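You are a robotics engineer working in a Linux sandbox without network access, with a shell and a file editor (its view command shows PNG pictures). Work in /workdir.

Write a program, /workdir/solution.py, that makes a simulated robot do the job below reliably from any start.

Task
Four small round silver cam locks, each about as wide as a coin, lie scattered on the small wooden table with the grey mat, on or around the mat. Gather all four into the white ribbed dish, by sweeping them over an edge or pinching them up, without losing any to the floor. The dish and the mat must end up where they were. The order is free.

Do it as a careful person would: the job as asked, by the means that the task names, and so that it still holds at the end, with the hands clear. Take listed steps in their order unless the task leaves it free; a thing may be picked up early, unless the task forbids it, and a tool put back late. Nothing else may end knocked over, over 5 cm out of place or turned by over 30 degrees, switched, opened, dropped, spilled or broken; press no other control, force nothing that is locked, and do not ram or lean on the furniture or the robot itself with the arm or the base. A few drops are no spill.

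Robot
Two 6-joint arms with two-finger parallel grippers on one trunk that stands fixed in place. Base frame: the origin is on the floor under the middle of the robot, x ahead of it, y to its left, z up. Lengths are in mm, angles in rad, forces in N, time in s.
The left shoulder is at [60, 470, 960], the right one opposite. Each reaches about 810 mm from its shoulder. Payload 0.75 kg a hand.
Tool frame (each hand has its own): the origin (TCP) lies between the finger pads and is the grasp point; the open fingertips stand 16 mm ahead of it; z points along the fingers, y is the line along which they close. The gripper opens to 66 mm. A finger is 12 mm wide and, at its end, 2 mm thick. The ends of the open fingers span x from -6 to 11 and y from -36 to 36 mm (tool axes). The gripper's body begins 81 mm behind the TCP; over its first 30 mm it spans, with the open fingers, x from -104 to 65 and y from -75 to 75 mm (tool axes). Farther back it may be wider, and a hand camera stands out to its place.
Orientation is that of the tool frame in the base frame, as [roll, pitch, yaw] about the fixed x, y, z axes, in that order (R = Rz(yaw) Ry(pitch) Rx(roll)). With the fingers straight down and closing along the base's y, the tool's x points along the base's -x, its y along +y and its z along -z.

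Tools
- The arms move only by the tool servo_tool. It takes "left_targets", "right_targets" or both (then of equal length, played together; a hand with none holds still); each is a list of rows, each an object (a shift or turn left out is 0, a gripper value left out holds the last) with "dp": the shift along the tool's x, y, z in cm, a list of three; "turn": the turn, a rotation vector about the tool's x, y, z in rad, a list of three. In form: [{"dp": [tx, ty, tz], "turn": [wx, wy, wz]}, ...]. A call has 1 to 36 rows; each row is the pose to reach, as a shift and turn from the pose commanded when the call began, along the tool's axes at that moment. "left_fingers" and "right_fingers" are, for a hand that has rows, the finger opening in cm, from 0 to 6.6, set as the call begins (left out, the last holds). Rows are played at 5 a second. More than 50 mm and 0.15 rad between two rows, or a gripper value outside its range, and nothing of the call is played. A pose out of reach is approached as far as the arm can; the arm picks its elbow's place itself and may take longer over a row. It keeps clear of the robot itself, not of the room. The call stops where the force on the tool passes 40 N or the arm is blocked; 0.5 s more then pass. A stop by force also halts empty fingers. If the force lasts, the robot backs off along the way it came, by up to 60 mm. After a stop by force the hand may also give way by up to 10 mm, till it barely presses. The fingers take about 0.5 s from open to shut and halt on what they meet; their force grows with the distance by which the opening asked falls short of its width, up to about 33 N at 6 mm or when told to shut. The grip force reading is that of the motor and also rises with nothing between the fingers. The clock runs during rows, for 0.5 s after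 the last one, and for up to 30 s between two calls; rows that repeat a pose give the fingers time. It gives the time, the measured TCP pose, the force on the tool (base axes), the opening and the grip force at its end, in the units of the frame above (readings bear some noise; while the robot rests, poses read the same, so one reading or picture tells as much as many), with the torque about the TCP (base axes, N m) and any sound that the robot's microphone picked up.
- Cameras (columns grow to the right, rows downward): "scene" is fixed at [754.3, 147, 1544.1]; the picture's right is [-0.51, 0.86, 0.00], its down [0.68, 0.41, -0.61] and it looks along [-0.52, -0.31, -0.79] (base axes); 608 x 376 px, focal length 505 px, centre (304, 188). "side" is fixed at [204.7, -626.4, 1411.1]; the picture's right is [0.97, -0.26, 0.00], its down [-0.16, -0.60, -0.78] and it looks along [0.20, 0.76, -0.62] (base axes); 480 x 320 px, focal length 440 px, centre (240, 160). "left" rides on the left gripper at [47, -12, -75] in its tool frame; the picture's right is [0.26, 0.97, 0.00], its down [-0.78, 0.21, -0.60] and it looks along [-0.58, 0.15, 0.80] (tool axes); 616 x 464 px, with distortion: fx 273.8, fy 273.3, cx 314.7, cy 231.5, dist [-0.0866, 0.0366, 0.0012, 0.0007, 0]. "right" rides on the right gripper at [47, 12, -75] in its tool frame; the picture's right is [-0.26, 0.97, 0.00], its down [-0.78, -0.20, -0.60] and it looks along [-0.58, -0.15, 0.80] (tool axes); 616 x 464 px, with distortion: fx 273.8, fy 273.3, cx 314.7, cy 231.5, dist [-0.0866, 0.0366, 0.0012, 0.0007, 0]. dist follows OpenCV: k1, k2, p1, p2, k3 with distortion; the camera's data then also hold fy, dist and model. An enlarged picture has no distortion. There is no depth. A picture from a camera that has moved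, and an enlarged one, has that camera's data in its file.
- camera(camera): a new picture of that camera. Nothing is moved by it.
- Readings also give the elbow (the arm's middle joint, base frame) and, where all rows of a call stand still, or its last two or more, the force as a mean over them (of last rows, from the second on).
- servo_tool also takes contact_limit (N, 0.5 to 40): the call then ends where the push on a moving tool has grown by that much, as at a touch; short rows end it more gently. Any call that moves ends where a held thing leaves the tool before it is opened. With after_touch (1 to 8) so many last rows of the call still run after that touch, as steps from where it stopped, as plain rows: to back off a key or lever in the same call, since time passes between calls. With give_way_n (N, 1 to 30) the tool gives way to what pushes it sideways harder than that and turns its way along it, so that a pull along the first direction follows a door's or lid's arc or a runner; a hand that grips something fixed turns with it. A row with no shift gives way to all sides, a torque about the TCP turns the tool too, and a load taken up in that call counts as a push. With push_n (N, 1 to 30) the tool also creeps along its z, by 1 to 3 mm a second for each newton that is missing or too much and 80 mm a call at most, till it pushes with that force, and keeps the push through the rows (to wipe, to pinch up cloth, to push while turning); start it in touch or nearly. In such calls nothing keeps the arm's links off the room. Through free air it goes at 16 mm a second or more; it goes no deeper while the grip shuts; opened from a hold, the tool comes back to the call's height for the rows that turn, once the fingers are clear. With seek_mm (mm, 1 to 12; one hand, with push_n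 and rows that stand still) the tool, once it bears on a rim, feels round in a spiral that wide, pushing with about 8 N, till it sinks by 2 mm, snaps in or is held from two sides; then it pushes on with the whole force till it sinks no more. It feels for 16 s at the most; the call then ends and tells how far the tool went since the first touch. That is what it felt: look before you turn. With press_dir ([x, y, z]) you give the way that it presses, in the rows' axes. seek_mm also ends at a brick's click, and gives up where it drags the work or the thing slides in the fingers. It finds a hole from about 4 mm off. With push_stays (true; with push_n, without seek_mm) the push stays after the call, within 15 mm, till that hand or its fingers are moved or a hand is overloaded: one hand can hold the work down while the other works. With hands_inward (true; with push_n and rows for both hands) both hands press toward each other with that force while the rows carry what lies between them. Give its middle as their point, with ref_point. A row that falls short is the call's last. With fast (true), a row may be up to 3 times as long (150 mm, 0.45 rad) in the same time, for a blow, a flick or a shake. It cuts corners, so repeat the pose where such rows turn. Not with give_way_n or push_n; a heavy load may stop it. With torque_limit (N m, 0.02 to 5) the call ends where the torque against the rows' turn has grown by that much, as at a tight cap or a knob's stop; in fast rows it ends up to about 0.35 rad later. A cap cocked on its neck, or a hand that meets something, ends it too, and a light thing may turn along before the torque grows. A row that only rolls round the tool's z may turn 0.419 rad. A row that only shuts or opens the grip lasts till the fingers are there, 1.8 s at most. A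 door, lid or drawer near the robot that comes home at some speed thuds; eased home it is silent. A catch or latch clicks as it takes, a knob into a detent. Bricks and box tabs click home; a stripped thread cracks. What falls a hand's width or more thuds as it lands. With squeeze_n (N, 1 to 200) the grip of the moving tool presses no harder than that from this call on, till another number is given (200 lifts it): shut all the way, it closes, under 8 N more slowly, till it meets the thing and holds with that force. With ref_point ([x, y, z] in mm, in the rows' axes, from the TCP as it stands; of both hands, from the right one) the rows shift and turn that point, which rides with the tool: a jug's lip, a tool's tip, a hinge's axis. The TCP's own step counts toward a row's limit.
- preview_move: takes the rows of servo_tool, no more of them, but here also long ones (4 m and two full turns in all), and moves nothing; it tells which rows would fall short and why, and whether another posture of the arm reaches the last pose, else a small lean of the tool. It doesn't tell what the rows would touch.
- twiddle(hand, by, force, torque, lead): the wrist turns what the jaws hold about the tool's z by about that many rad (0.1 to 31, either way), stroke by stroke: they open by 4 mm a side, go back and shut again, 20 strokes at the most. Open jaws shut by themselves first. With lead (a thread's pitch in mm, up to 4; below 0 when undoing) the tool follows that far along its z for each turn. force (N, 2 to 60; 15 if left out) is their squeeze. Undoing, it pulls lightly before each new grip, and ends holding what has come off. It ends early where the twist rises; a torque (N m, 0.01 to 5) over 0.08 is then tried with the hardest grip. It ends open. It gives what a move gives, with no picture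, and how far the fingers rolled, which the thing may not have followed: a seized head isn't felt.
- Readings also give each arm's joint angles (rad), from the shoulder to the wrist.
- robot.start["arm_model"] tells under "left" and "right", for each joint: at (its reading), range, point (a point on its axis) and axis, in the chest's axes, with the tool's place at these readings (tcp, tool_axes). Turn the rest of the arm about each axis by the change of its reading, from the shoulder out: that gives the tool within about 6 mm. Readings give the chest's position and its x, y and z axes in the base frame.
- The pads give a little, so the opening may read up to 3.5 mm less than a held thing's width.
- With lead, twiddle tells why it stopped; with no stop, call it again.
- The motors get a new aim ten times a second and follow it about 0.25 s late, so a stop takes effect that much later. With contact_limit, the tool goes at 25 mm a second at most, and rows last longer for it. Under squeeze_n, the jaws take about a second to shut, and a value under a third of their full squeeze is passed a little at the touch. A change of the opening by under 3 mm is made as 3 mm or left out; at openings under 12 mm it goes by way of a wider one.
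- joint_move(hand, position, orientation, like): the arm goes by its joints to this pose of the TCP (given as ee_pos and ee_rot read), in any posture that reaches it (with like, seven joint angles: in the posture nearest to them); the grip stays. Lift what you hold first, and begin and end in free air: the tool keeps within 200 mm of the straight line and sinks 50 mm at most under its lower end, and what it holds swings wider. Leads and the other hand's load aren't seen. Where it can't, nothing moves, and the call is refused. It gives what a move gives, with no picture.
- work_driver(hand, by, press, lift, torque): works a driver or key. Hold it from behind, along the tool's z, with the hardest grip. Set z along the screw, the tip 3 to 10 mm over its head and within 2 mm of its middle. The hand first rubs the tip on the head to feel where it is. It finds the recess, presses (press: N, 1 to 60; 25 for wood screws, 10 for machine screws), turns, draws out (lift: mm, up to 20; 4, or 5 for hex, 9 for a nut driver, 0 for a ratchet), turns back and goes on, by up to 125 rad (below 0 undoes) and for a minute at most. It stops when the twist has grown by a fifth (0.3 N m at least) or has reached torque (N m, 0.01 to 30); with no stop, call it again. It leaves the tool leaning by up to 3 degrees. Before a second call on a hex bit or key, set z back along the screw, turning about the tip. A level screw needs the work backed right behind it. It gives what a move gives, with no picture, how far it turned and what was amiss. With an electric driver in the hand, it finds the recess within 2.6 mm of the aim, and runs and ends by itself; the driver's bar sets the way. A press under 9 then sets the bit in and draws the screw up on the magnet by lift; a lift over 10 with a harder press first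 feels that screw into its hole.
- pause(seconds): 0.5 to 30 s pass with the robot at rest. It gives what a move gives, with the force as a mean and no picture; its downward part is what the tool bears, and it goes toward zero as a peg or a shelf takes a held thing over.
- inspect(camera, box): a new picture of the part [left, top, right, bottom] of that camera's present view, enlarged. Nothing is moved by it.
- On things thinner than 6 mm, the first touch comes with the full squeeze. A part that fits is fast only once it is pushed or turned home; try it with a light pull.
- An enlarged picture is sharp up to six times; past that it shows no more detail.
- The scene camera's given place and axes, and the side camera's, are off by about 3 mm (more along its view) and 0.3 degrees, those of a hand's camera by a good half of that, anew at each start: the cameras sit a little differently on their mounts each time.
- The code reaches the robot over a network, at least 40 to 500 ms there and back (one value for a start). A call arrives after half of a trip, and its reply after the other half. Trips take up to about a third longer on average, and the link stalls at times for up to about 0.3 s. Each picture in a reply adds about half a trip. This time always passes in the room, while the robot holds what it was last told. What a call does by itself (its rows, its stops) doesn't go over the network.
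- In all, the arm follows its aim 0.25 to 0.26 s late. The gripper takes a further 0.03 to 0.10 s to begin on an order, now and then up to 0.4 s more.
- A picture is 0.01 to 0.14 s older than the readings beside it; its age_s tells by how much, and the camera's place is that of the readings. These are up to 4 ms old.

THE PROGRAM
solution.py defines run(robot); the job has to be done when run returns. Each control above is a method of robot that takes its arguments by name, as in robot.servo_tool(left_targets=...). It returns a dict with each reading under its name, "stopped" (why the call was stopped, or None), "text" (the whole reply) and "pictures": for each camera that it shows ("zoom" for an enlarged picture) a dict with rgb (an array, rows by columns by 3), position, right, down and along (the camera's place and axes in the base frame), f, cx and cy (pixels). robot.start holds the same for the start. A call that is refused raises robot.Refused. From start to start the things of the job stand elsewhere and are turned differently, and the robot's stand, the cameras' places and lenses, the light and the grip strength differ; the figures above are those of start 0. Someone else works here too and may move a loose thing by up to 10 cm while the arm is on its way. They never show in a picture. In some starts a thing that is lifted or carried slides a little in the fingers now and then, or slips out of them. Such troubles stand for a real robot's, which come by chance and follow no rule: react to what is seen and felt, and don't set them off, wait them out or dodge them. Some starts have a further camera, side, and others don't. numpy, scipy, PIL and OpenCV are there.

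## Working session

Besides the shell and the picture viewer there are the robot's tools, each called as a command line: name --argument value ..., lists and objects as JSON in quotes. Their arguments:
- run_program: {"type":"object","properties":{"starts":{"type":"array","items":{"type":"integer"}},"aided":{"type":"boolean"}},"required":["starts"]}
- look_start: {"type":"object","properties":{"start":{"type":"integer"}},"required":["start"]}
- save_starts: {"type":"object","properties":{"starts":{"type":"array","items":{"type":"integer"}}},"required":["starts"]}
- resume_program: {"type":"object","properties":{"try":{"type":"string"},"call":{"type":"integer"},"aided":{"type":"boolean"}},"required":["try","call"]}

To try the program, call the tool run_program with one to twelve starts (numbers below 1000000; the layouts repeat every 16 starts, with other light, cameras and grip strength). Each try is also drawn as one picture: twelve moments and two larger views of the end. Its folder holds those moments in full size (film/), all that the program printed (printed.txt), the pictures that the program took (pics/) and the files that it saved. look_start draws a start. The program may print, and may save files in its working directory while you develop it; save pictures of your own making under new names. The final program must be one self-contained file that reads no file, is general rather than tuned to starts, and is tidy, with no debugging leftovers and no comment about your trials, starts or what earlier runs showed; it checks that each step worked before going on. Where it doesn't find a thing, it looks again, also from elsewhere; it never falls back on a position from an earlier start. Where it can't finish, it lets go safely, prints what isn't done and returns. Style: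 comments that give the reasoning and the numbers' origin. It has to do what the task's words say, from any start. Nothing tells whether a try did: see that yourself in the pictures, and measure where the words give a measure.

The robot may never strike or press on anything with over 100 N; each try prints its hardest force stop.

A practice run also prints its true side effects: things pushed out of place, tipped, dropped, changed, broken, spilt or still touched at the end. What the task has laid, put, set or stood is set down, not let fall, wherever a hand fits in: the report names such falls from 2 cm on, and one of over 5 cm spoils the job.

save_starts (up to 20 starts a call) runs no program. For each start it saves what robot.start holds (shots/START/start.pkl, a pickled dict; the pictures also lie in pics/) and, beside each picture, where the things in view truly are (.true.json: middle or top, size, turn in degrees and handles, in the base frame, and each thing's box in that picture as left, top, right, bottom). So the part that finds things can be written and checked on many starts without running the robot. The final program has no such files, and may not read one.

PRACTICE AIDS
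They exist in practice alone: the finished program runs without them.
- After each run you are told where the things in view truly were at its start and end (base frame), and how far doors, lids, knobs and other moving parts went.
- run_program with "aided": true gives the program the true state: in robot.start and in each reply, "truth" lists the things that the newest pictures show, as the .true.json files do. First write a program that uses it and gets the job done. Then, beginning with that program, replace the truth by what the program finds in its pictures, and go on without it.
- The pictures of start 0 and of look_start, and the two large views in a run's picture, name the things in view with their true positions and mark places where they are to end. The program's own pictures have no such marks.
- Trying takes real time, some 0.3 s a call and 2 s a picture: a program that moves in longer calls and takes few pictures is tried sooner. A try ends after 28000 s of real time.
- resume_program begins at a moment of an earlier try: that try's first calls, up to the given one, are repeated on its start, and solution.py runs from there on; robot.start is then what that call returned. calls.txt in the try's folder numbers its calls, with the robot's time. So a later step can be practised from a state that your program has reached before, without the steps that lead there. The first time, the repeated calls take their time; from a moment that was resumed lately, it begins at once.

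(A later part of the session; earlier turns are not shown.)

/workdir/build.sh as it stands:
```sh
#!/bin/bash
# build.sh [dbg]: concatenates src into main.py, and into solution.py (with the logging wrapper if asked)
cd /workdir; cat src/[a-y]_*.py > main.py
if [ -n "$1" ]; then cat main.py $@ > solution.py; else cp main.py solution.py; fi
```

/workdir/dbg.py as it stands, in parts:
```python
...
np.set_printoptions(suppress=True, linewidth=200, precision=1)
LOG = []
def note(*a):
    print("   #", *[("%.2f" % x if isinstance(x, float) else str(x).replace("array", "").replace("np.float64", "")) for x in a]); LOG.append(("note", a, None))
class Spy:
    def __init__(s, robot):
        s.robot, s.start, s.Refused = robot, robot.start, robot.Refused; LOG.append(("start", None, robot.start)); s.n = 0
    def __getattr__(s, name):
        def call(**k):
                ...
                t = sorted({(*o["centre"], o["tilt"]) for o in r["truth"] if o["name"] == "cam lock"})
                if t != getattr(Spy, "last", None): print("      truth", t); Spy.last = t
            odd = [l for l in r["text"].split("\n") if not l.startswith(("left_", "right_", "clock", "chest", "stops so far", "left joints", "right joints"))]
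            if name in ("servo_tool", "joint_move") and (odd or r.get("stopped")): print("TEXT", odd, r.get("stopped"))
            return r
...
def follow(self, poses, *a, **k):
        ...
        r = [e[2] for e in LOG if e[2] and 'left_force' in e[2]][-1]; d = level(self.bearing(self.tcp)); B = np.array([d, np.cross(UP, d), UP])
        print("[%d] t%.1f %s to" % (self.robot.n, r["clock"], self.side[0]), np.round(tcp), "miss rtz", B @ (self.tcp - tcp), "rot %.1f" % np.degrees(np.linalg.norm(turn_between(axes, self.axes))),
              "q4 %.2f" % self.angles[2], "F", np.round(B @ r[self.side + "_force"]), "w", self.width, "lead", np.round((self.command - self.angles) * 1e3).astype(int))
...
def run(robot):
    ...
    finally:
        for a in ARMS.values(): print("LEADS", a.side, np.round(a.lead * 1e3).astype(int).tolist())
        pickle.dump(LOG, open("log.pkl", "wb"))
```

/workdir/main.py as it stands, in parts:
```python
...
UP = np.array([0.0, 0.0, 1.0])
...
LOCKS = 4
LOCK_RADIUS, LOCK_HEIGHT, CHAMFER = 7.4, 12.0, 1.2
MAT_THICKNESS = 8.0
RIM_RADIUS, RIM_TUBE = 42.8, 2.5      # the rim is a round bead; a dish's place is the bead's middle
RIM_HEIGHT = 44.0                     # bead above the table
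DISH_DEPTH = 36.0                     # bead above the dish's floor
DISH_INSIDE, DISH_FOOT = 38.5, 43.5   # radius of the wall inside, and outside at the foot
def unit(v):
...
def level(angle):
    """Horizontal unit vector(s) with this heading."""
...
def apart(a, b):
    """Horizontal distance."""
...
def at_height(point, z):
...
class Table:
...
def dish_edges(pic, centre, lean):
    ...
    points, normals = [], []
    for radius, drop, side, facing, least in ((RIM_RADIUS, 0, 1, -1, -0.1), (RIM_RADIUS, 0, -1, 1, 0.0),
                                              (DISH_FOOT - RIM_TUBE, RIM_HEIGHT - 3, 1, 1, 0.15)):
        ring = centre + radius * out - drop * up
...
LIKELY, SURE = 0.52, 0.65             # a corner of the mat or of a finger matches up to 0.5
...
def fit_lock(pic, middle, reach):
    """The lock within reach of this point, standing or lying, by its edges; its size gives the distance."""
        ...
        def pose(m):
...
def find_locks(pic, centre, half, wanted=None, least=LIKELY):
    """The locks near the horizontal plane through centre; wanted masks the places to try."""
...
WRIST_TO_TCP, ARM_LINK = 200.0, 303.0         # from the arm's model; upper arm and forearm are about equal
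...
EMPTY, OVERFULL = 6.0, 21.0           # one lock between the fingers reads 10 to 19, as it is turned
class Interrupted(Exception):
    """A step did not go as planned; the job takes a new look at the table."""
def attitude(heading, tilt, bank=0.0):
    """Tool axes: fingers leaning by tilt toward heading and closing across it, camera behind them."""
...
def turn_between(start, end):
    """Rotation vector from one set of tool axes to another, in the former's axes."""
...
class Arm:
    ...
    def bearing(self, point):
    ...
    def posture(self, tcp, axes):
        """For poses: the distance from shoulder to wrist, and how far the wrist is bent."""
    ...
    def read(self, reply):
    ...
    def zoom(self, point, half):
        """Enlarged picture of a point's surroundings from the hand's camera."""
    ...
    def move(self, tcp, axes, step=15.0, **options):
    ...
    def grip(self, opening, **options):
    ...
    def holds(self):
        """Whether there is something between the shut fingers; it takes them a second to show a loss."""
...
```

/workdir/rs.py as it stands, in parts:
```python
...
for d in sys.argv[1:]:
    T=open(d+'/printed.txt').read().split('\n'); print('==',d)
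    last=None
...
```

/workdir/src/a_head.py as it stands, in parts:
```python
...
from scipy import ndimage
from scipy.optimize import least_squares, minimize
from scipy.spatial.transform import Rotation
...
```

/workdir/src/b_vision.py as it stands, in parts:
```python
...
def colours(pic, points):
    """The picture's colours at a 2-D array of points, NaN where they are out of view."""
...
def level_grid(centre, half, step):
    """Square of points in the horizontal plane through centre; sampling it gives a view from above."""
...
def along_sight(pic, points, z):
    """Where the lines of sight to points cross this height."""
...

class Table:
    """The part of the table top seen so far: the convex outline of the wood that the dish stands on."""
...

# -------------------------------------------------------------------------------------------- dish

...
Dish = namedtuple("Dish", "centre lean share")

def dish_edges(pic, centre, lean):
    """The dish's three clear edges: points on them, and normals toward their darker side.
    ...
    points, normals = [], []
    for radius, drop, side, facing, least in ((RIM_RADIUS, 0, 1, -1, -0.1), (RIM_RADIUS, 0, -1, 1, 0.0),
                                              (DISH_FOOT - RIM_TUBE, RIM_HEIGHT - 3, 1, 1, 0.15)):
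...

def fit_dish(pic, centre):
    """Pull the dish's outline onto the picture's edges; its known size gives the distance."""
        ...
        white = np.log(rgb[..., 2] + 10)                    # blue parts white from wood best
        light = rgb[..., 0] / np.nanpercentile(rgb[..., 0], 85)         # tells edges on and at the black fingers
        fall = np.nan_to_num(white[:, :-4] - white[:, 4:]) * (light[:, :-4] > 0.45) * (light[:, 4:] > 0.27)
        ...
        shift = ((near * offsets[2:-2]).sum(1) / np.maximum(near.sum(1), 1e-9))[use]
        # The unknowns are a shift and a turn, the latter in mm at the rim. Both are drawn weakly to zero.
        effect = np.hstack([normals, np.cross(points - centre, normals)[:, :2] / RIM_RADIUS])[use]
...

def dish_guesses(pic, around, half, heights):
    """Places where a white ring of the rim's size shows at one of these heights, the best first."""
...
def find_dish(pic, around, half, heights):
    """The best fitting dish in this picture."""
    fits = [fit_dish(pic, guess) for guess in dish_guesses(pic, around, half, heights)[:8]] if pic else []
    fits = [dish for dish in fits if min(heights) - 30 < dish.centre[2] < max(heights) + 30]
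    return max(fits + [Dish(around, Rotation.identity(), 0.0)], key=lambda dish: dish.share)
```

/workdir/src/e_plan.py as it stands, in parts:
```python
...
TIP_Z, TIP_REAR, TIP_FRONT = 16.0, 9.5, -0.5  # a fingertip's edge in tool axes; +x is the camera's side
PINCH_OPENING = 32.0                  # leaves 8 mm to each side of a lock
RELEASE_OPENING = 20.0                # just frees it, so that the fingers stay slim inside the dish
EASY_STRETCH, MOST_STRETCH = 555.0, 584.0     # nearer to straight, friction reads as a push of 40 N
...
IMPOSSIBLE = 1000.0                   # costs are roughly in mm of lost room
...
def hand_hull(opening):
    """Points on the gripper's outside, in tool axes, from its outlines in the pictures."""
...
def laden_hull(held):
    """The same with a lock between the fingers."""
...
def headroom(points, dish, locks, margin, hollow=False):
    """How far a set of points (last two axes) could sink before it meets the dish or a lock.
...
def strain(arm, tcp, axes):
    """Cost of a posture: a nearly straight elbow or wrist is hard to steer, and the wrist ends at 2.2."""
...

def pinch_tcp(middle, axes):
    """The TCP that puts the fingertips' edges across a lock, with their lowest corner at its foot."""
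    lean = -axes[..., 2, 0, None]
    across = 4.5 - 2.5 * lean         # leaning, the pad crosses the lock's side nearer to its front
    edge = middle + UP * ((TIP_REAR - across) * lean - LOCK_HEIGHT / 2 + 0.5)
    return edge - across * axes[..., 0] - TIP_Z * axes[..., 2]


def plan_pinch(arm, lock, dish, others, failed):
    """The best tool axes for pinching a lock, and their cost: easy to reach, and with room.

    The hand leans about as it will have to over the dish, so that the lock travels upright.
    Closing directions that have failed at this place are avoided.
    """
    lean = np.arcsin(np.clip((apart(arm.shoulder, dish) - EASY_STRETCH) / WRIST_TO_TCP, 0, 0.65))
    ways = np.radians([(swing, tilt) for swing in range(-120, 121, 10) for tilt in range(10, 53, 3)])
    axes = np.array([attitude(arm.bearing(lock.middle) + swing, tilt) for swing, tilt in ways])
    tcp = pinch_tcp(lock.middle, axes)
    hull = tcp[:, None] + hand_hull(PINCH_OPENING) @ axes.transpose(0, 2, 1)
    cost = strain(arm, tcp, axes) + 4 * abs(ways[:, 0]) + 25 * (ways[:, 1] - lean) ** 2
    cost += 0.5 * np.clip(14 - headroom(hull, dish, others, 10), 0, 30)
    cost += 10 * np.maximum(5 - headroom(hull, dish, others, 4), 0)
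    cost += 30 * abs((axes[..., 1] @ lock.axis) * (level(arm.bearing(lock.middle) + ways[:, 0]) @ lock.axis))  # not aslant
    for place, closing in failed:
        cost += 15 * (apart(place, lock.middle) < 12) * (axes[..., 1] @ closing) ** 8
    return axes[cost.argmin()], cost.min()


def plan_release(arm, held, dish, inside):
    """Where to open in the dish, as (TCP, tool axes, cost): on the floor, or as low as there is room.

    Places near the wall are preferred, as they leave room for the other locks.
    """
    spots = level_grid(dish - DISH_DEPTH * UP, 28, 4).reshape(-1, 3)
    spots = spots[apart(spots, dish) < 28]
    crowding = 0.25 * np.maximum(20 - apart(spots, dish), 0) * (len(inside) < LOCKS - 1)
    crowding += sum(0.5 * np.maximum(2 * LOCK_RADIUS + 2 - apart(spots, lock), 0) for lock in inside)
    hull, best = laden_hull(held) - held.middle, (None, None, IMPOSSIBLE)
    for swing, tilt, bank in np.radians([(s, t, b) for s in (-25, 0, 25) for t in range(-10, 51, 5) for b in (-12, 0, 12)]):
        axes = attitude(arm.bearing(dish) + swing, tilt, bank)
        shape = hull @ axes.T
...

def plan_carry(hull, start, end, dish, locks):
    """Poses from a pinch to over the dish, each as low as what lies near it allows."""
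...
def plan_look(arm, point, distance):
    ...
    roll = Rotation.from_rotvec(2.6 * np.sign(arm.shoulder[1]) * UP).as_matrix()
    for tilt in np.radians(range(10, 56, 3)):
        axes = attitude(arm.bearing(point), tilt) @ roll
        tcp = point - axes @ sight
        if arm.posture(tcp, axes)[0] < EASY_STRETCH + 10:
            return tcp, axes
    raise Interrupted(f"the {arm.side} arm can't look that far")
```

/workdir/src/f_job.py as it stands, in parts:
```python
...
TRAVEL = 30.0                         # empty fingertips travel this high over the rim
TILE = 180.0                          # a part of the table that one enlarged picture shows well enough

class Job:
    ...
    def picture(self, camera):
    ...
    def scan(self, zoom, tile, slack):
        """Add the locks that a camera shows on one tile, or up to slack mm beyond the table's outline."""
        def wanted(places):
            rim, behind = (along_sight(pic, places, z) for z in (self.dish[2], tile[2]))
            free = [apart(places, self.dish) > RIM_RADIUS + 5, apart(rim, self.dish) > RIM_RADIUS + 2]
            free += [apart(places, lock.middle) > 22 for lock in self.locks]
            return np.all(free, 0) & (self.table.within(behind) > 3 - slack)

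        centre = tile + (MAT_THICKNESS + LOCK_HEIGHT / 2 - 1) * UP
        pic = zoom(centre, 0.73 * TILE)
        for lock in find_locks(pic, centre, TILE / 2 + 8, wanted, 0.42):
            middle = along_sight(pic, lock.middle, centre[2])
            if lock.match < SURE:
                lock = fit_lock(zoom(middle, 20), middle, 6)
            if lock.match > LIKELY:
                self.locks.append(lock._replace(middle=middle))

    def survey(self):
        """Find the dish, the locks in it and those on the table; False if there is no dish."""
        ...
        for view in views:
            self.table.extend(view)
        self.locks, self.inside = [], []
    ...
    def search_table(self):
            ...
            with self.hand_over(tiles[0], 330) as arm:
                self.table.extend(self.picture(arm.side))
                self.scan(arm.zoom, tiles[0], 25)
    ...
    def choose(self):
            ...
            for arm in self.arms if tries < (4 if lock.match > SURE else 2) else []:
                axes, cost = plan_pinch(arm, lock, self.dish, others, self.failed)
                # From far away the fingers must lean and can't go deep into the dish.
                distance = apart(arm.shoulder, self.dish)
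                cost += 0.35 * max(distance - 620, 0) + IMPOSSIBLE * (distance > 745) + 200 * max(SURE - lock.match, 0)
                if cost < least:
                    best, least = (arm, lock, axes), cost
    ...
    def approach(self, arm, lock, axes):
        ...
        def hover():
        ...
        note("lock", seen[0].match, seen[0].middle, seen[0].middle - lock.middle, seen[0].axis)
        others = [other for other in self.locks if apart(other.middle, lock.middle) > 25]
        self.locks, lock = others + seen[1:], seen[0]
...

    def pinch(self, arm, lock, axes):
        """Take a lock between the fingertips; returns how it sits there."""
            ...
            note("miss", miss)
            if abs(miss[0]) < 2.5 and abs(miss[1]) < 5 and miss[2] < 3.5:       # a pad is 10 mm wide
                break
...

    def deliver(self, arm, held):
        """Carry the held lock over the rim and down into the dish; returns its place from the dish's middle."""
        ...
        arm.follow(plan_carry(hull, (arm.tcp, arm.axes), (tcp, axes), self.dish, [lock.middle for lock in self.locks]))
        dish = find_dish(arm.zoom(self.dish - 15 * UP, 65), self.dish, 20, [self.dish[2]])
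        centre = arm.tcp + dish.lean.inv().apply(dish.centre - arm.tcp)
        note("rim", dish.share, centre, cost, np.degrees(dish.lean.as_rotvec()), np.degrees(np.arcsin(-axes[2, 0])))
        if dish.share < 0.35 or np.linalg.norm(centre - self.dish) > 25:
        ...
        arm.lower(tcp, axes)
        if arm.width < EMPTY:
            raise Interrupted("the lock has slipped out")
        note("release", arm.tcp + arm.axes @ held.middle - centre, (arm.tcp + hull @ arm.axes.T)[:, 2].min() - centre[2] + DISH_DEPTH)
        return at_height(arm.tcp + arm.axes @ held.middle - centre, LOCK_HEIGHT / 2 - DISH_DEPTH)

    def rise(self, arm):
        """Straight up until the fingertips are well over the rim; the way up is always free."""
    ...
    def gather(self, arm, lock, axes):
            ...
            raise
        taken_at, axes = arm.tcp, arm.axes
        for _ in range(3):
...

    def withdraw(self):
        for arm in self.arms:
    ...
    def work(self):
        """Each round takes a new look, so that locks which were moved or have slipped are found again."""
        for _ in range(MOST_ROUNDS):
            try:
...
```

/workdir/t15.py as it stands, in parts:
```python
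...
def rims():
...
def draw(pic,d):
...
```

```bash
cd /workdir && cat > t21.py <<'EOF'
from t15 import *
R=pickle.load(open('ds/rims.pk','rb')); ims=[]
for i,e in enumerate(R):
    c=e['dish']*[1,1,0]+[0,0,823]; d=find_dish(e['pic'],c,20,[823.])
    if d.share<.47 or np.degrees(d.lean.magnitude())>8.5: print(i,d.share,np.degrees(d.lean.as_rotvec())); ims.append(draw(e['pic'],d)); print(np.percentile(e['pic']['rgb'][...,0],[5,15,25,50,85]))
S=pickle.load(open('shots/109/start.pkl','rb')); pic=S['pictures']['side']; r=find_dish(pic, np.array([500.0, 0, 0]), 400, np.arange(660, 1000, 30))
ims.append(cv2.resize(draw(pic,r),(616,464))); sheet(ims[-3:],3)
EOF
python t21.py
```

```text
3 0.449438202247191 [-4.5  3.4  0. ]
[ 30.  43.  71. 115. 146.]
8 0.31868131868131866 [ 3.3 15.3  0. ]
[ 20.  37.  58.  95. 146.]
24 0.4642857142857143 [2.5 0.9 0. ]
[ 29.  39.  67.  97. 141.]Traceback (most recent call last):
  File "/workdir/t21.py", line 7, in <module>
    ims.append(cv2.resize(draw(pic,r),(616,464))); sheet(ims[-3:],3)
                                                   ~~~~~^^^^^^^^^^^^
  File "/workdir/t6.py", line 16, in sheet
    Image.fromarray(np.vstack([np.hstack(ims[i:i+n]) for i in range(0,len(ims),n)])).save(f)
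                               ~~~~~~~~~^^^^^^^^^^^^
    return _nx.concatenate(arrs, 1, dtype=dtype, casting=casting)
           ~~~~~~~~~~~~~~~^^^^^^^^^^^^^^^^^^^^^^^^^^^^^^^^^^^^^^^
ValueError: all the input array dimensions except for the concatenation axis must match exactly, but along dimension 0, the array at index 0 has size 462 and the array at index 2 has size 464
```

View /workdir/v/m.png

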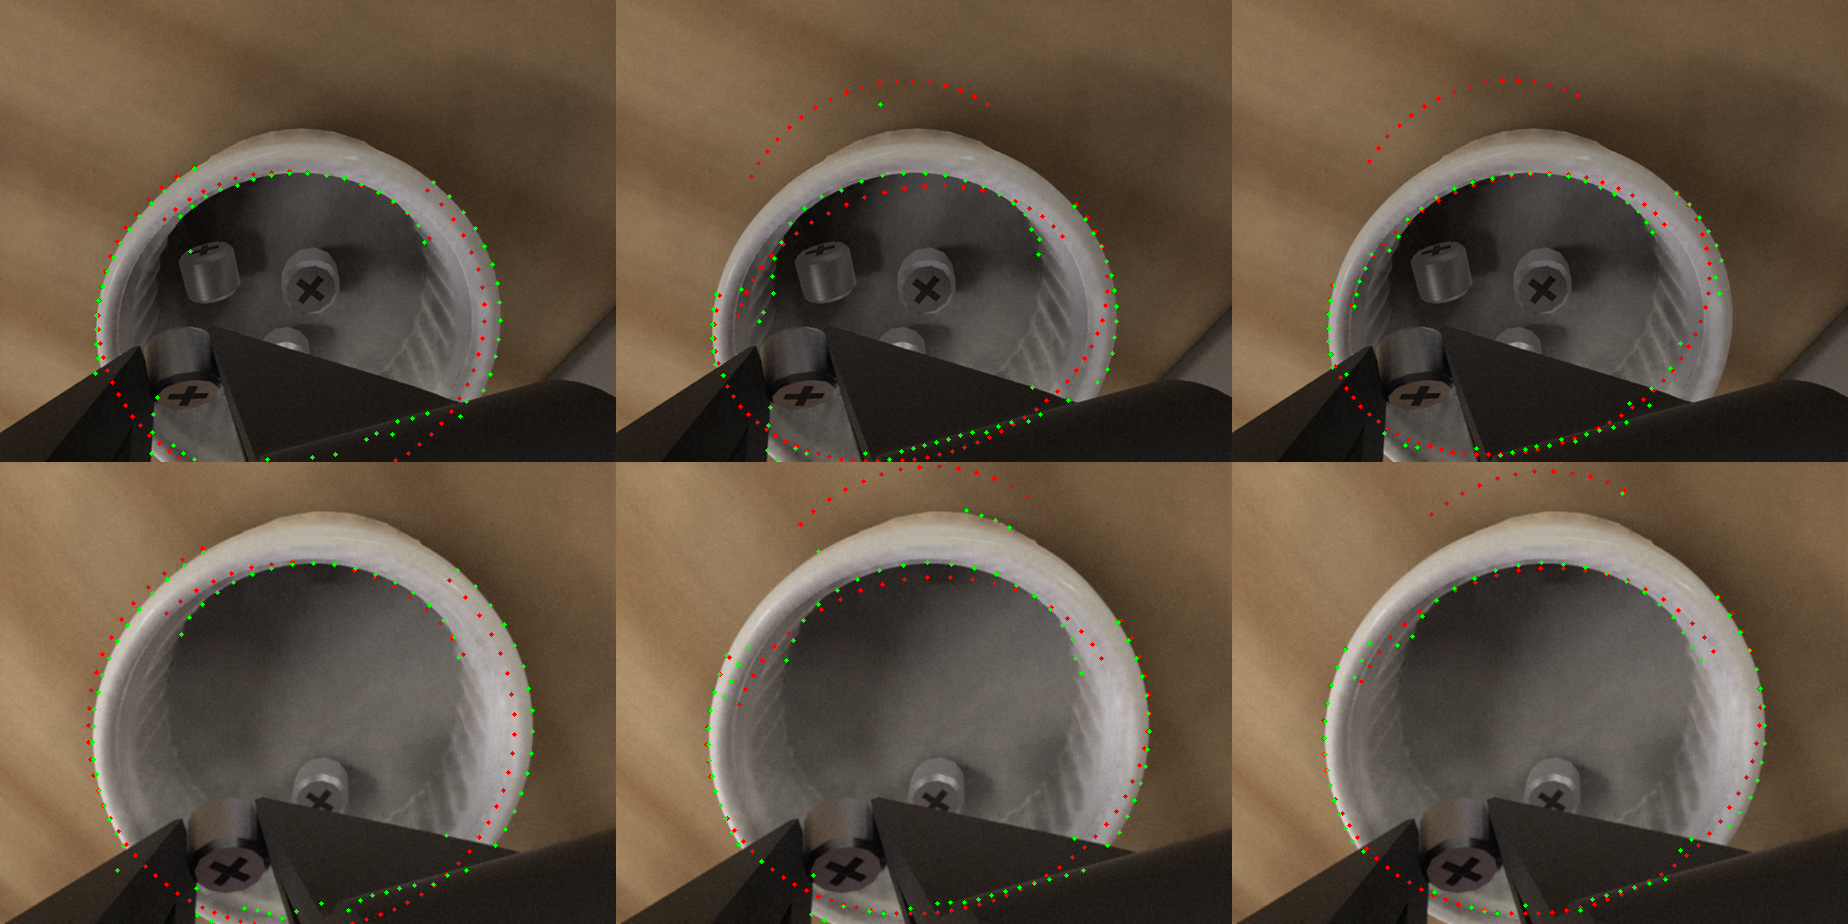

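```bash
cd /workdir && python - <<'EOF'
s=open('src/b_vision.py').read()
a=s.index('        # The unknowns are a shift and a turn'); b=s.index('def dish_guesses')
s=s[:a]+'''        # The unknowns are a shift and a turn, the latter in mm at the rim; the turn is drawn toward zero.
        effect = np.hstack([normals, np.cross(points - centre, normals)[:, :2] / RIM_RADIUS])[use]
        so_far, pull = np.r_[0, 0, 0, lean.as_rotvec()[:2] * RIM_RADIUS], np.diag([1e-5] * 3 + [0.1] * 2)
        change = np.zeros(5)
        for scale in np.linspace(reach, max(reach / 4, 0.6), 8):        # edges that stay far off count ever less
            weighted = effect.T / (1 + ((effect @ change - shift) / scale) ** 2)
            change = np.linalg.solve(weighted @ effect + pull, weighted @ shift - pull @ so_far)
        centre, lean = centre + change[:3], Rotation.from_rotvec(np.r_[(so_far + change)[3:] / RIM_RADIUS, 0])
    return Dish(centre, lean, np.sum(abs(effect @ change - shift) < max(0.8, 0.6 * size)) / len(points))


'''+s[b:]
open('src/b_vision.py','w').write(s)
EOF
./build.sh dbg.py; cat > t18.py <<'EOF'
from t15 import *
import main,inspect
R=pickle.load(open('ds/rims.pk','rb'))
S_edges=inspect.getsource(main.dish_edges); S_fit=inspect.getsource(main.fit_dish)
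def variant(l_in,p,dark):
    exec(S_edges.replace('-1, 1, 0.0)','-1, 1, %r)'%l_in),main.__dict__)
    exec(S_fit.replace('[0.1] * 2','[%r] * 2'%p).replace('> 0.27','> %r'%dark),main.__dict__)
rng=np.random.default_rng(0); P=rng.normal(size=(8,3))*[2,2,4]
for key in ((0,.04,.27),(0,.1,.27),(0,.3,.27),(.25,.04,.27),(.25,.1,.27),(.25,.3,.27),(0,.1,.33),(.25,.1,.33)):
    variant(*key); out=[]; ok=[]
    for e in R:
        c=e['dish']*[1,1,0]+[0,0,823]; d=main.find_dish(e['pic'],c,20,[823.]); out.append(np.r_[d.share,d.centre-c,np.degrees(d.lean.as_rotvec())[:2]])
        for p in P:
            q=main.fit_dish(e['pic'],d.centre+p); ok.append(np.linalg.norm(q.centre-d.centre)<1.5 and (q.lean*d.lean.inv()).magnitude()<.035)
    out=np.array(out)
    g=out.reshape(-1,4,6); print(key,'share pct',np.percentile(out[:,0],[0,10,50])*100,'within-run sd',(g-g.mean(1,keepdims=True)).reshape(-1,6).std(0)[1:],'max lean',np.abs(out[:,4:]).max(0),'repeat %.3f'%np.mean(ok))
EOF
python t18.py
```

```text
(0, 0.04, 0.27) share pct [34.8 53.1 63.3] within-run sd [1.6 1.8 1.7 0.6 2. ] max lean [ 5.3 15.2] repeat 0.958
(0, 0.1, 0.27) share pct [41.6 52.4 62.7] within-run sd [1.5 1.8 1.7 0.8 0.9] max lean [4.9 4.9] repeat 0.991
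(0, 0.3, 0.27) share pct [47.5 53.  62.7] within-run sd [1.5 1.8 1.7 0.5 0.5] max lean [4.4 4.3] repeat 0.982
(0.25, 0.04, 0.27) share pct [31.8 52.8 65.2] within-run sd [1.6 1.8 1.9 1.2 2.1] max lean [ 6.3 15.7] repeat 0.942
(0.25, 0.1, 0.27) share pct [35.9 54.2 65.6] within-run sd [1.5 1.8 1.7 0.7 0.8] max lean [5.8 5.4] repeat 0.964
(0.25, 0.3, 0.27) share pct [39.3 54.4 65.3] within-run sd [1.5 1.8 1.8 0.8 0.9] max lean [4.7 4.4] repeat 0.989
(0, 0.1, 0.33) share pct [45.5 52.4 63.3] within-run sd [1.5 1.8 1.7 0.8 0.9] max lean [5.5 4.8] repeat 0.993
(0.25, 0.1, 0.33) share pct [42.5 53.8 65.3] within-run sd [1.5 1.8 1.7 0.9 0.7] max lean [6.1 5.4] repeat 0.980
```

```bash
cd /workdir && sed -i 's/\[0.1\] \* 2/[0.2] * 2/; s/> 0.27)/> 0.3)/' src/b_vision.py && sed -i 's/from scipy.optimize import least_squares, minimize/from scipy.optimize import minimize/' src/a_head.py && ./build.sh dbg.py && python t20.py && cat > t21.py <<'EOF'
from t15 import *
R=pickle.load(open('ds/rims.pk','rb')); ims=[]
for i,e in enumerate(R):
    c=e['dish']*[1,1,0]+[0,0,823]; d=find_dish(e['pic'],c,20,[823.])
    if d.share<.49 or np.degrees(d.lean.magnitude())>8.5: print(i,d.share,np.degrees(d.lean.as_rotvec())); ims.append(cv2.resize(draw(e['pic'],d),(616,464)))
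S=pickle.load(open('shots/109/start.pkl','rb')); pic=S['pictures']['side']; r=find_dish(pic, np.array([500.0, 0, 0]), 400, np.arange(660, 1000, 30))
ims.append(cv2.resize(draw(pic,r),(616,464))); sheet(ims[-3:],3)
EOF
python t21.py
```

```text
[]
scene 36 share [82.8 87.7 88.6 88.6 88.7 89.3 89.5 90.3] err [-0.4 -0.9 -1.1] [3.5 3.5 3. ] [10.2  8.3  7.7]
[('shots/109', array([ 75. , 112.1, 269.3, 115.2]))]
side 36 share [58.1 75.  82.9 84.8 89.4 89.9 90.6 92.2] err [2.9 7.4 3.1] [18.6 44.4 19.2] [112.1 269.3 115.2]
[('scene', np.float64(0.92), np.float64(0.81)), ('scene', np.float64(0.91), np.float64(0.82)), ('scene', np.float64(0.9), np.float64(0.82)), ('scene', np.float64(0.88), np.float64(0.83)), ('scene', np.float64(0.88), np.float64(0.83)), ('scene', np.float64(0.88), np.float64(0.83)), ('scene', np.float64(0.87), np.float64(0.83)), ('scene', np.float64(0.94), np.float64(0.83)), ('scene', np.float64(0.88), np.float64(0.84)), ('scene', np.float64(0.95), np.float64(0.84)), ('scene', np.float64(0.94), np.float64(0.84)), ('scene', np.float64(0.94), np.float64(0.84))] 95
8 0.475 [1.9 0.  0. ]
11 0.4146341463414634 [0.4 6.6 0. ]
24 0.4875 [1.8 0.9 0. ]
```

View /workdir/v/m.png

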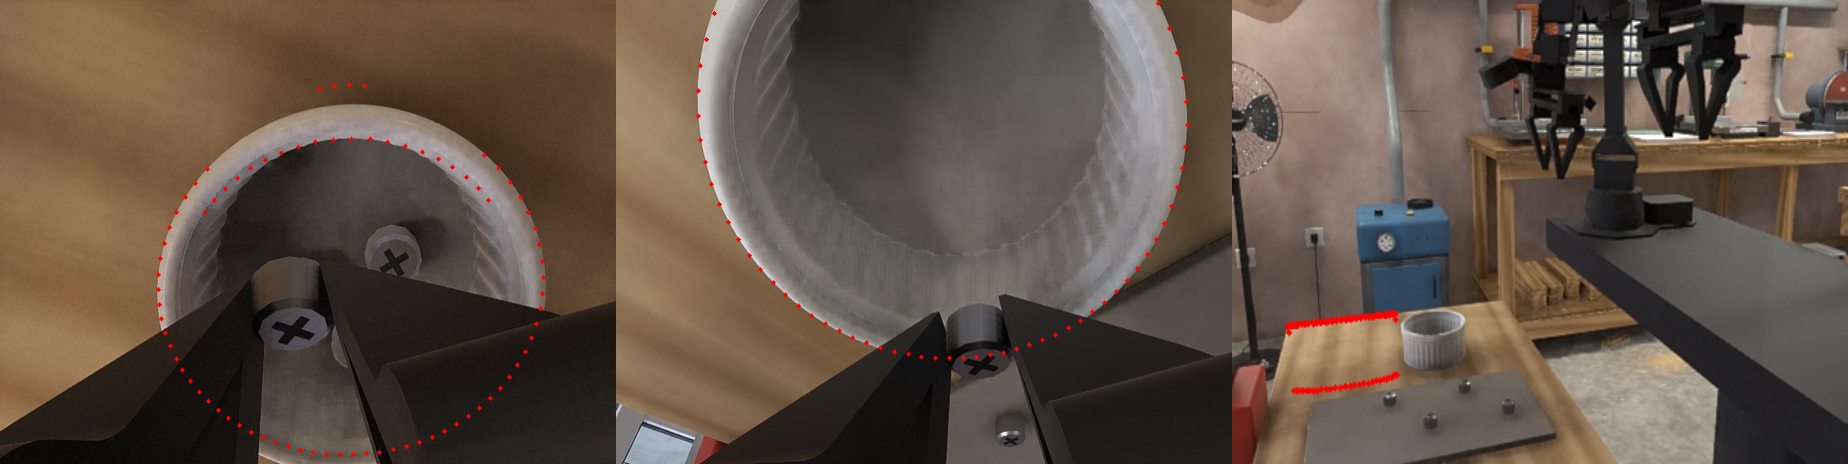

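```bash
cd /workdir && cat > t18.py <<'EOF'
from t15 import *
import main,inspect
R=pickle.load(open('ds/rims.pk','rb'))
S_edges=inspect.getsource(main.dish_edges)
def variant(l_out,l_in,l_foot):
    exec(S_edges.replace('-1, 1, 0.0)','-1, 1, %r)'%l_in).replace('-1, -0.1)','-1, %r)'%-l_out).replace('1, 0.15)','1, %r)'%l_foot),main.__dict__)
rng=np.random.default_rng(0); P=rng.normal(size=(8,3))*[2,2,4]
for key in ((.1,0,.15),(.2,.2,.2),(.25,.25,.25),(.2,.1,.2),(.3,.3,.3)):
    variant(*key); out=[]; ok=[]
    for e in R:
        c=e['dish']*[1,1,0]+[0,0,823]; d=main.find_dish(e['pic'],c,20,[823.]); out.append(np.r_[d.share,d.centre-c,np.degrees(d.lean.as_rotvec())[:2]])
        for p in P:
            q=main.fit_dish(e['pic'],d.centre+p); ok.append(np.linalg.norm(q.centre-d.centre)<1.5 and (q.lean*d.lean.inv()).magnitude()<.035)
    out=np.array(out)
    g=out.reshape(-1,4,6); print(key,'share pct',np.percentile(out[:,0],[0,10,50])*100,'within-run sd',(g-g.mean(1,keepdims=True)).reshape(-1,6).std(0)[1:],'max lean',np.abs(out[:,4:]).max(0),'repeat %.3f'%np.mean(ok))
EOF
python t18.py
```

```text
(0.1, 0, 0.15) share pct [41.5 52.  63.2] within-run sd [1.5 1.8 1.7 0.6 1. ] max lean [4.7 6.6] repeat 0.971
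(0.2, 0.2, 0.2) share pct [41.7 54.2 62.5] within-run sd [1.4 1.8 1.8 0.8 1.1] max lean [5.3 4.8] repeat 0.991
(0.25, 0.25, 0.25) share pct [41.7 54.2 62.5] within-run sd [1.4 1.8 1.8 0.8 1. ] max lean [5.9 4.8] repeat 0.989
(0.2, 0.1, 0.2) share pct [48.1 51.6 61.9] within-run sd [1.5 1.8 1.8 0.7 1.1] max lean [4.9 4.9] repeat 0.982
(0.3, 0.3, 0.3) share pct [37.5 53.5 62.5] within-run sd [1.4 1.8 1.8 0.7 1.1] max lean [5.9 4.8] repeat 0.987
```

```bash
cd /workdir && python - <<'EOF'
import re
def sub(f,old,new):
    s=open(f).read(); assert s.count(old)==1,(f,old,s.count(old)); open(f,'w').write(s.replace(old,new))
def between(f,a,b,new):
    s=open(f).read(); i=s.index(a); j=s.index(b,i) if b else len(s); open(f,'w').write(s[:i]+new+s[j:])
V='src/b_vision.py'
between(V,'class Table:','# -------------------------------------------------------------------------------------------- dish','''class Outline:
    """The convex outline of some points, seen from above."""

    def __init__(self, points):
        self.corners = cv2.convexHull(points[:, :2].astype(np.float32))[:, 0]
        self.area = cv2.contourArea(self.corners)
        self.inward = unit((np.roll(self.corners, -1, 0) - self.corners)[:, ::-1] * (-1, 1))

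    def depths(self, points):
        """How far points are inside of each side."""
        return points[..., :2] @ self.inward.T - (self.corners * self.inward).sum(1)

    def within(self, points):
        return self.depths(points).min(-1)


class Table:
    """What has been seen of the wooden top that the dish stands on, and of the mat on it."""

    def __init__(self, dish):
        self.centre = dish - RIM_HEIGHT * UP
        self.top = self.mat = Outline(dish + 80 * level(np.arange(12) * np.pi / 6))

    def ground(self, points):
        return self.centre[2] + MAT_THICKNESS * (self.mat.within(points) > 0)

    def extend(self, pic, dish):
        grid = level_grid(self.centre, 480, 4)
        red, green, blue = colours(pic, grid).transpose(2, 0, 1) + 1
        steep = apart(grid, pic["position"]) < 0.9 * (pic["position"] - grid)[..., 2]   # or shelves behind join in
        lit, known = (red > 45) & (green > 0.58 * red), steep & (self.top.within(grid) > 0)   # not black, not red
        if (lit & known).sum() < 100:
            return
        # Wood has 0.5 to 0.7 as much blue as red, by the colour cast; the grey mat 1.4 times wood's share.
        brown = blue / red < 1.18 * min(np.percentile((blue / red)[lit & known], 20), 0.72)
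        parts, _ = ndimage.label(ndimage.binary_opening(steep & lit & brown, iterations=2))
        self.top = Outline(np.vstack([self.top.corners, grid[np.isin(parts, parts[known & (parts > 0)])][:, :2]]))
        grey = lit & ~brown & (self.top.within(grid) > 6) & ~behind_dish(pic, grid, dish, 8)
        parts, count = ndimage.label(ndimage.binary_opening(grey, iterations=4))
        if count:
            largest = grid[parts == 1 + np.bincount(parts[parts > 0] - 1).argmax()][:, :2]
            mat = Outline(cv2.boxPoints(cv2.minAreaRect(largest.astype(np.float32))))
            self.mat = mat if mat.area > 1.15 * self.mat.area else self.mat     # the first whole view stands

    def tiles(self, size):
        """Middles of squares that cover the top, from the middle outward."""
        low, high = self.top.corners.min(0), self.top.corners.max(0)
        count = np.maximum(np.ceil((high - low) / size - 0.1), 1).astype(int)
        middles = [at_height(low + (high - low) * (np.array(index) + 0.5) / count, self.centre[2])
                   for index in np.ndindex(*count)]
        return sorted(middles, key=lambda middle: apart(middle[:2], (low + high) / 2))


''')
between(V,'def dish_edges','def fit_dish','''def behind_dish(pic, points, dish, margin):
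    """Which points of the table lie under the dish, or are hidden by it from this camera."""
    return np.any([apart(along_sight(pic, points, dish[2] - drop), dish) < RIM_RADIUS + margin
                   for drop in np.linspace(0, dish[2] - points[..., 2].mean(), 4)], 0)


def dish_edges(pic, centre, lean):
    """The dish's clear edges: points on them, and normals toward their darker side.

    Where the outer wall faces the camera, they are the rim against the inside and the foot;
    elsewhere it is the rim against the table.
    """
    up, out = lean.apply(UP), lean.apply(level(np.linspace(0, 2 * np.pi, 72, endpoint=False)))
    points, normals = [], []
    for radius, drop, side, facing in ((RIM_RADIUS, 0, 1, False), (RIM_RADIUS, 0, -1, True),
                                       (DISH_FOOT - RIM_TUBE, RIM_HEIGHT - 3, 1, True)):
        ring = centre + radius * out - drop * up
        view = unit(pic["position"] - ring)
        normal = side * unit(np.cross(np.cross(up, out), view))
        use = ((view * out).sum(1) > 0.2) == facing
        points.append((ring + RIM_TUBE * normal)[use])
        normals.append(normal[use])
    return np.vstack(points), np.vstack(normals)


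''')
sub(V,'light = rgb[..., 0] / np.nanpercentile(rgb[..., 0], 85)         # tells edges on and at the black fingers',
      'light = rgb[..., 0] / (np.nanpercentile(rgb[..., 0], 85) + 1)   # rules out edges of the black fingers')
sub(V,'''    fits = [dish for dish in fits if min(heights) - 30 < dish.centre[2] < max(heights) + 30]
''','''    fits = [dish for dish in fits if min(heights) - 30 < dish.centre[2] < max(heights) + 30
            and unit(pic["position"] - dish.centre)[2] > 0.25]          # seen edge on, any line would fit
''')
P='src/e_plan.py'
between(P,'def pinch_tcp','def plan_carry','''def pinch_tcp(middle, axes):
    """The TCP that puts the fingertips' edges across a lock, with their lowest corner just off the ground."""
    lean = -axes[..., 2, 0, None]
    across = 4.5 - 2.5 * lean         # leaning, the pad crosses the lock's side nearer to its front
    corner = np.maximum((TIP_REAR - across) * lean, (TIP_FRONT - across) * lean)
    return middle + UP * (corner - LOCK_HEIGHT / 2 + 1.3) - across * axes[..., 0] - TIP_Z * axes[..., 2]


def plan_pinch(arm, lock, dish, mat, others, failed):
    """The best tool axes for pinching a lock, and their cost: easy to reach, and with room.

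    The hand leans about as it will have to over the dish, so that the lock travels upright.
    Closing directions that have failed at this place are avoided.
    """
    lean = np.arcsin(np.clip((apart(arm.shoulder, dish) - EASY_STRETCH) / WRIST_TO_TCP, 0.15, 0.65))
    swings, tilts = np.radians([(swing, tilt) for swing in range(-120, 121, 10) for tilt in range(-26, 53, 3)]).T
    headings = arm.bearing(lock.middle) + swings
    axes = np.array([attitude(*way) for way in zip(headings, tilts)])
    tcp, closing = pinch_tcp(lock.middle, axes), axes[..., 1]
    hull = tcp[:, None] + hand_hull(PINCH_OPENING) @ axes.transpose(0, 2, 1)
    cost = strain(arm, tcp, axes) + 4 * abs(swings) + 25 * (tilts - lean) ** 2
    cost += 0.5 * np.clip(14 - headroom(hull, dish, others, 10), 0, 30)
    cost += 10 * np.maximum(5 - headroom(hull, dish, others, 4), 0)
    cost += 30 * abs((closing @ lock.axis) * (level(headings) @ lock.axis))     # a lying lock: not aslant
    depths = mat.depths(lock.middle)
    if -24 < depths.min() < 8:        # beside the mat, no finger may land on it
        cost += 40 * (closing[:, :2] @ mat.inward[depths.argmin()]) ** 2
    for place, direction in failed:
        cost += 15 * (apart(place, lock.middle) < 12) * (closing @ direction) ** 8
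    return axes[cost.argmin()], cost.min()


def dish_spots(dish, inside):
    """Places on the dish's floor and their cost. Near the wall, a lock leaves room for the others."""
    spots = level_grid(dish - DISH_DEPTH * UP, 28, 4).reshape(-1, 3)
    spots = spots[apart(spots, dish) < 28]
    cost = 0.25 * np.maximum(20 - apart(spots, dish), 0) * (len(inside) < LOCKS - 1)
    return spots, cost + sum(0.5 * np.maximum(2 * LOCK_RADIUS + 2 - apart(spots, lock), 0) for lock in inside)


def table_spots(table, dish, locks, shoulders):
    """Places on the table and their cost: the best are flat, have free room and suit both arms."""
    spots = level_grid(table.centre, 300, 15).reshape(-1, 3)
    spots[:, 2] = table.ground(spots)
    room = np.min([table.top.within(spots) - 25, 2 * abs(table.mat.within(spots)), apart(spots, dish) - 80]
                  + [apart(spots, lock) - 15 for lock in locks], 0)
    far = np.max([apart(spots, shoulder) for shoulder in shoulders], 0)
    cost = np.maximum(45 - room, 0) + 0.1 * np.maximum(far - 660, 0)
    best = cost.argsort()[:60]
    return spots[best], cost[best]


def plan_release(arm, held, spots, spot_cost, dish, locks):
    """Where to open the fingers, as (TCP, tool axes): with the lock on a spot, or as low as there is room."""
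    hull, best, least = laden_hull(held) - held.middle, None, IMPOSSIBLE
    for way in np.radians([(s, t, b) for s in (-25, 0, 25) for t in range(-10, 51, 5) for b in (-12, 0, 12)]):
        axes = attitude(arm.bearing(spots.mean(0)) + way[0], *way[1:])
        shape = hull @ axes.T
        middles = spots - UP * shape[:, 2].min()
        cost = spot_cost + strain(arm, middles - axes @ held.middle + 25 * UP, axes)
        cost += 12 * np.arccos(np.clip((axes @ held.up)[2], -1, 1)) ** 2       # so that it stays standing
        if cost.min() < least:
            points = middles[:, None] + shape[shape[:, 2] < 60]
            drop, wary = (np.maximum(-headroom(points, dish, locks, margin, True), 0) for margin in (3, 6))
            cost += drop + 0.4 * wary
            at = cost.argmin()
            if cost[at] < least:
                best, least = (middles[at] - axes @ held.middle + drop[at] * UP, axes), cost[at]
    if best is None:
        raise Interrupted(f"the {arm.side} arm doesn't reach a place to let go")
    return best


''')
between(P,'    for tilt in np.radians(range(10, 56, 3)):',None,'''    for tilt in np.radians(range(10, 56, 3)):
        axes = attitude(arm.bearing(point), tilt) @ roll
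        tcp = point - axes @ sight
        excess = arm.posture(tcp, axes)[0] - EASY_STRETCH - 10
        if excess < 0:
            break
    return tcp - 1.2 * max(excess, 0) * level(arm.bearing(point)), axes     # the lens is wide enough for the rest
''')
J='src/f_job.py'
sub(J,'''TILE = 180.0 ''','''DISH_REACH = 745.0                    # from a shoulder; farther out, not even a leaning hand gets into the dish
TILE = 180.0 ''')
between(J,'        def wanted(places):','    def survey','''        def wanted(places):
            free = [apart(places, lock.middle) > 22 for lock in self.locks]
            free.append(~behind_dish(pic, places, self.dish, 3))
            return np.all(free, 0) & (self.table.top.within(along_sight(pic, places, tile[2])) > 3 - slack)

        centre = tile + (MAT_THICKNESS + LOCK_HEIGHT / 2) * UP
        pic = zoom(centre, 0.73 * TILE)
        for lock in find_locks(pic, centre, TILE / 2 + 8, wanted, 0.42):
            ground = self.table.ground(along_sight(pic, lock.middle, centre[2]))
            middle = along_sight(pic, lock.middle, ground + LOCK_HEIGHT / 2)
            if lock.match < SURE:
                lock = fit_lock(zoom(middle, 20), middle, 6)
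            if lock.match > LIKELY:
                self.locks.append(lock._replace(middle=middle))

''')
sub(J,'self.table.extend(view)','self.table.extend(view, self.dish)')
sub(J,'self.table.extend(self.picture(arm.side))','self.table.extend(self.picture(arm.side), self.dish)')
sub(J,'''                axes, cost = plan_pinch(arm, lock, self.dish, others, self.failed)
                # From far away the fingers must lean and can't go deep into the dish.
                distance = apart(arm.shoulder, self.dish)
                cost += 0.35 * max(distance - 620, 0) + IMPOSSIBLE * (distance > 745) + 200 * max(SURE - lock.match, 0)
''','''                axes, cost = plan_pinch(arm, lock, self.dish, self.table.mat, others, self.failed)
                # Far from its shoulder a hand can't go deep into the dish, or can only pass the lock on.
                distance = apart(arm.shoulder, self.dish)
                cost += 90 if distance > DISH_REACH else 0.35 * max(distance - 620, 0)
                cost += 200 * max(SURE - lock.match, 0)
''')
between(J,'        others = [other for other in self.locks if apart(other.middle, lock.middle) > 25]','    def pinch','''        # A shift of up to 18 mm is the hand's own error; the plan is made in the fixed cameras' terms.
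        error = (seen[0].middle - lock.middle) * (1, 1, 0)
        error *= 18 / max(np.linalg.norm(error), 18)
        mended = [other._replace(middle=other.middle - error) for other in seen]
        self.locks = mended[1:] + [other for other in self.locks if apart(other.middle, lock.middle) > 25]
        others, lock = [other.middle for other in self.locks], seen[0]
        axes, cost = plan_pinch(arm, mended[0], self.dish, self.table.mat, others, self.failed)
        if cost > IMPOSSIBLE / 4:
            raise Interrupted("there is no room to pinch the lock")
        if np.linalg.norm(turn_between(arm.axes, axes)) > 0.12:
            hover()
        return lock, axes

''')
sub(J,'miss[2] < 3.5:','miss[2] < 3:')
between(J,'    def deliver','        dish = find_dish(arm.zoom(self.dish - 15 * UP, 65)','''    def carry(self, arm, held, tcp, axes):
        """Take the held lock to just over the things at this pose."""
        locks = [lock.middle for lock in self.locks]
        arm.follow(plan_carry(laden_hull(held), (arm.tcp, arm.axes), (tcp, axes), self.dish, locks))
        if arm.width < EMPTY:
            raise Interrupted("the lock has slipped out")

    def deliver(self, arm, held):
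        """Take the held lock over the rim and down into the dish."""
        inside = self.inside + (self.released if len(self.inside) < len(self.released) else [])
        inside = [self.dish + place for place in inside]
        tcp, axes = plan_release(arm, held, *dish_spots(self.dish, inside), self.dish, inside)
        self.carry(arm, held, tcp, axes)
''')
sub(J,'note("rim", dish.share, centre, cost,','note("rim", dish.share, centre,')
between(J,'''        if arm.width < EMPTY:
            raise Interrupted("the lock has slipped out")
        note("release"''','    def rise','''        note("release", arm.tcp + arm.axes @ held.middle - centre, (arm.tcp + laden_hull(held) @ arm.axes.T)[:, 2].min() - centre[2] + DISH_DEPTH)
        self.released.append(at_height(arm.tcp + arm.axes @ held.middle - centre, LOCK_HEIGHT / 2 - DISH_DEPTH))

    def set_aside(self, arm, held):
        """Take the held lock down to a free place on the table where either hand can get it."""
        locks = [lock.middle for lock in self.locks]
        spots = table_spots(self.table, self.dish, locks, [each.shoulder for each in self.arms])
        tcp, axes = plan_release(arm, held, *spots, self.dish, locks)
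        note("aside", tcp, np.degrees(np.arcsin(-axes[2, 0])))
        self.carry(arm, held, tcp, axes)
        arm.move(tcp - 5 * UP, axes, 4, tune=False)     # that height is known to about 5 mm

''')
between(J,'        taken_at, axes = arm.tcp, arm.axes','    def withdraw','''        for bring in [self.deliver] * 3 * bool(apart(arm.shoulder, self.dish) <= DISH_REACH) + [self.set_aside] * 3:
            try:
                bring(arm, held)
                break
            except Interrupted as why:
                print(why)
            if not arm.holds():
                return
        arm.grip(max(RELEASE_OPENING, arm.width + 6))

''')
between(J,'        for _ in range(MOST_ROUNDS):','def run','''        for rounds_left in range(MOST_ROUNDS, -1, -1):
            try:
                self.withdraw()
                choice = self.survey() and (self.choose() or self.search_table())
                if not (choice and rounds_left):
                    break
                self.gather(*choice)
            except (Interrupted, self.robot.Refused) as why:
                print(why)
        with suppress(Interrupted):
            self.withdraw()
        if self.dish is None:
            print("Not done: the dish was not found.")
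        elif len(self.inside) < LOCKS:
            print(f"Not done: {len(self.inside)} of {LOCKS} cam locks show in the dish, {len(self.locks)} on the table.")
        else:
            print("All four cam locks are in the dish.")


''')
s=open('dbg.py').read()
s=s.replace('LOG = []','''LOG = []
import builtins
DBG = open("dbg.txt", "w")
def dprint(*a): builtins.print(*a, file=DBG, flush=True)
def print(*a): builtins.print(*a); dprint(*a)''').replace('print("   #"','dprint("   #"').replace('print("      truth"','dprint("      truth"').replace('print("[%d]','dprint("[%d]').replace('print("LEADS"','dprint("LEADS"').replace('print("TEXT"','dprint("TEXT"')
open('dbg.py','w').write(s)
s=open('rs.py').read().replace("'/printed.txt'","'/dbg.txt'"); open('rs.py','w').write(s)
EOF
./build.sh dbg.py && python t20.py && cat > t22.py <<'EOF'
from t15 import *
import json
for f in sorted(glob.glob('shots/*/start.pkl')):
    S=pickle.load(open(f,'rb')); d=f[:-9]
    T=json.load(open(glob.glob(d+'pics/*scene.true.json')[0])); T=T if isinstance(T,list) else T['things']
    D=[np.array(o['centre']) for o in T if o['name']=='ramekin'][0]
    r=find_dish(S['pictures']['scene'], np.array([500.0, 0, 0]), 400, np.arange(660, 1000, 30)); t=Table(r.centre); s=d[6:-1]
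    for cam in ('scene','side'):
        if cam in S['pictures']:
            t.extend(S['pictures'][cam],r.centre); c=t.mat.corners-(r.centre[:2]+[30,160])
            s+=' | %s %s'%((c.min(0)+[130,75]).round().astype(int),(c.max(0)-[130,75]).round().astype(int))
    print(s)
EOF
python t22.py
```

```text
[]
scene 36 share [86.  88.  88.  88.7 88.9 89.9 89.9 90.1] err [-0.2 -0.8 -0.5] [3.4 3.3 3. ] [9.8 6.9 7.6]
[]
side 36 share [67.6 72.5 80.8 85.9 88.9 90.  90.8 92.4] err [-0.3  0.   1.5] [2.  2.7 3.4] [ 6.1  7.2 10. ]
[('scene', np.float64(0.87), np.float64(0.82)), ('scene', np.float64(0.92), np.float64(0.82)), ('scene', np.float64(0.88), np.float64(0.83)), ('scene', np.float64(0.88), np.float64(0.83)), ('scene', np.float64(0.88), np.float64(0.84)), ('scene', np.float64(0.88), np.float64(0.84)), ('scene', np.float64(0.94), np.float64(0.84)), ('scene', np.float64(0.95), np.float64(0.85)), ('scene', np.float64(0.89), np.float64(0.86)), ('scene', np.float64(0.91), np.float64(0.86)), ('scene', np.float64(0.97), np.float64(0.86)), ('scene', np.float64(0.95), np.float64(0.86))] 95
0 | [ 0 -1] [-28   1] | [ 0 -1] [-28   1]
1 | [ 0 -5] [0 1] | [ 0 -5] [0 1]
10 | [  20 -165] [ -80 -155] | [4 7] [ 4 13]
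100 | [  20 -165] [ -80 -155] | [ 0 -1] [ 0 13]
101 | [-4 -1] [-32   1] | [8 3] [12  9]
102 | [ -4 -89] [49  7] | [ -4 -89] [49  7]
103 | [-4  3] [-44   1] | [-4  3] [-8  9]
104 | [ 0 -1] [0 1] | [ 0 -1] [0 1]
105 | [  20 -165] [ -80 -155] | [ 0 -1] [0 5]
106 | [ 0 -1] [-4  1] | [ 0 -1] [-4  1]
107 | [ 0 -5] [0 1] | [ 0 -5] [0 1]
108 | [  20 -165] [ -80 -155] | [ 0 -5] [-4 -3]
109 | [ 0 -1] [-32   1] | [ 0 -1] [-32   1]
11 | [  20 -165] [ -80 -155] | [8 7] [8 5]
110 | [-4  3] [-56   1] | [-4  3] [-56   1]
12 | [ 0 -1] [0 1] | [ 0 -1] [0 1]
13 | [0 3] [0 9] | [0 3] [0 9]
14 | [ 41 -81] [54  5] | [-4 -1] [-4 57]
15 | [-4 -1] [-4  1] | [-4 -1] [-4  1]
16 | [ 0 -1] [0 1] | [ 0 -1] [0 1]
2 | [  20 -165] [ -80 -155] | [-8  3] [ -8 -31]
21 | [ 48 -77] [55  7] | [-4  3] [-8  5]
26 | [ 0 -1] [-16  -3] | [ 0 -1] [-16  -3]
3 | [ 0 -1] [-32   1] | [4 3] [0 9]
4 | [0 3] [0 9] | [0 3] [0 9]
42 | [  20 -165] [ -80 -155] | [ 0 -5] [-4 -3]
5 | [-4 -1] [-32   1] | [-4 -1] [-32   1]
51 | [ 0 -1] [0 1] | [ 0 -1] [0 1]
58 | [  20 -165] [ -80 -155] | [ 0 -5] [ 0 -3]
6 | [  20 -165] [ -80 -155] | [0 7] [ 0 13]
67 | [  20 -165] [ -80 -155] | [ 2 -2] [  6 -27]
7 | [  20 -165] [ -80 -155] | [0 7] [0 5]
74 | [ 0 -1] [-24  -3] | [  4 -61] [ 0 -3]
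8 | [-4  3] [0 5] | [-4  3] [0 5]
83 | [ 0 -1] [ 0 -3] | [ 0 -1] [ 0 -3]
9 | [ 0 -1] [-4  1] | [ 0 -1] [-4  1]
```

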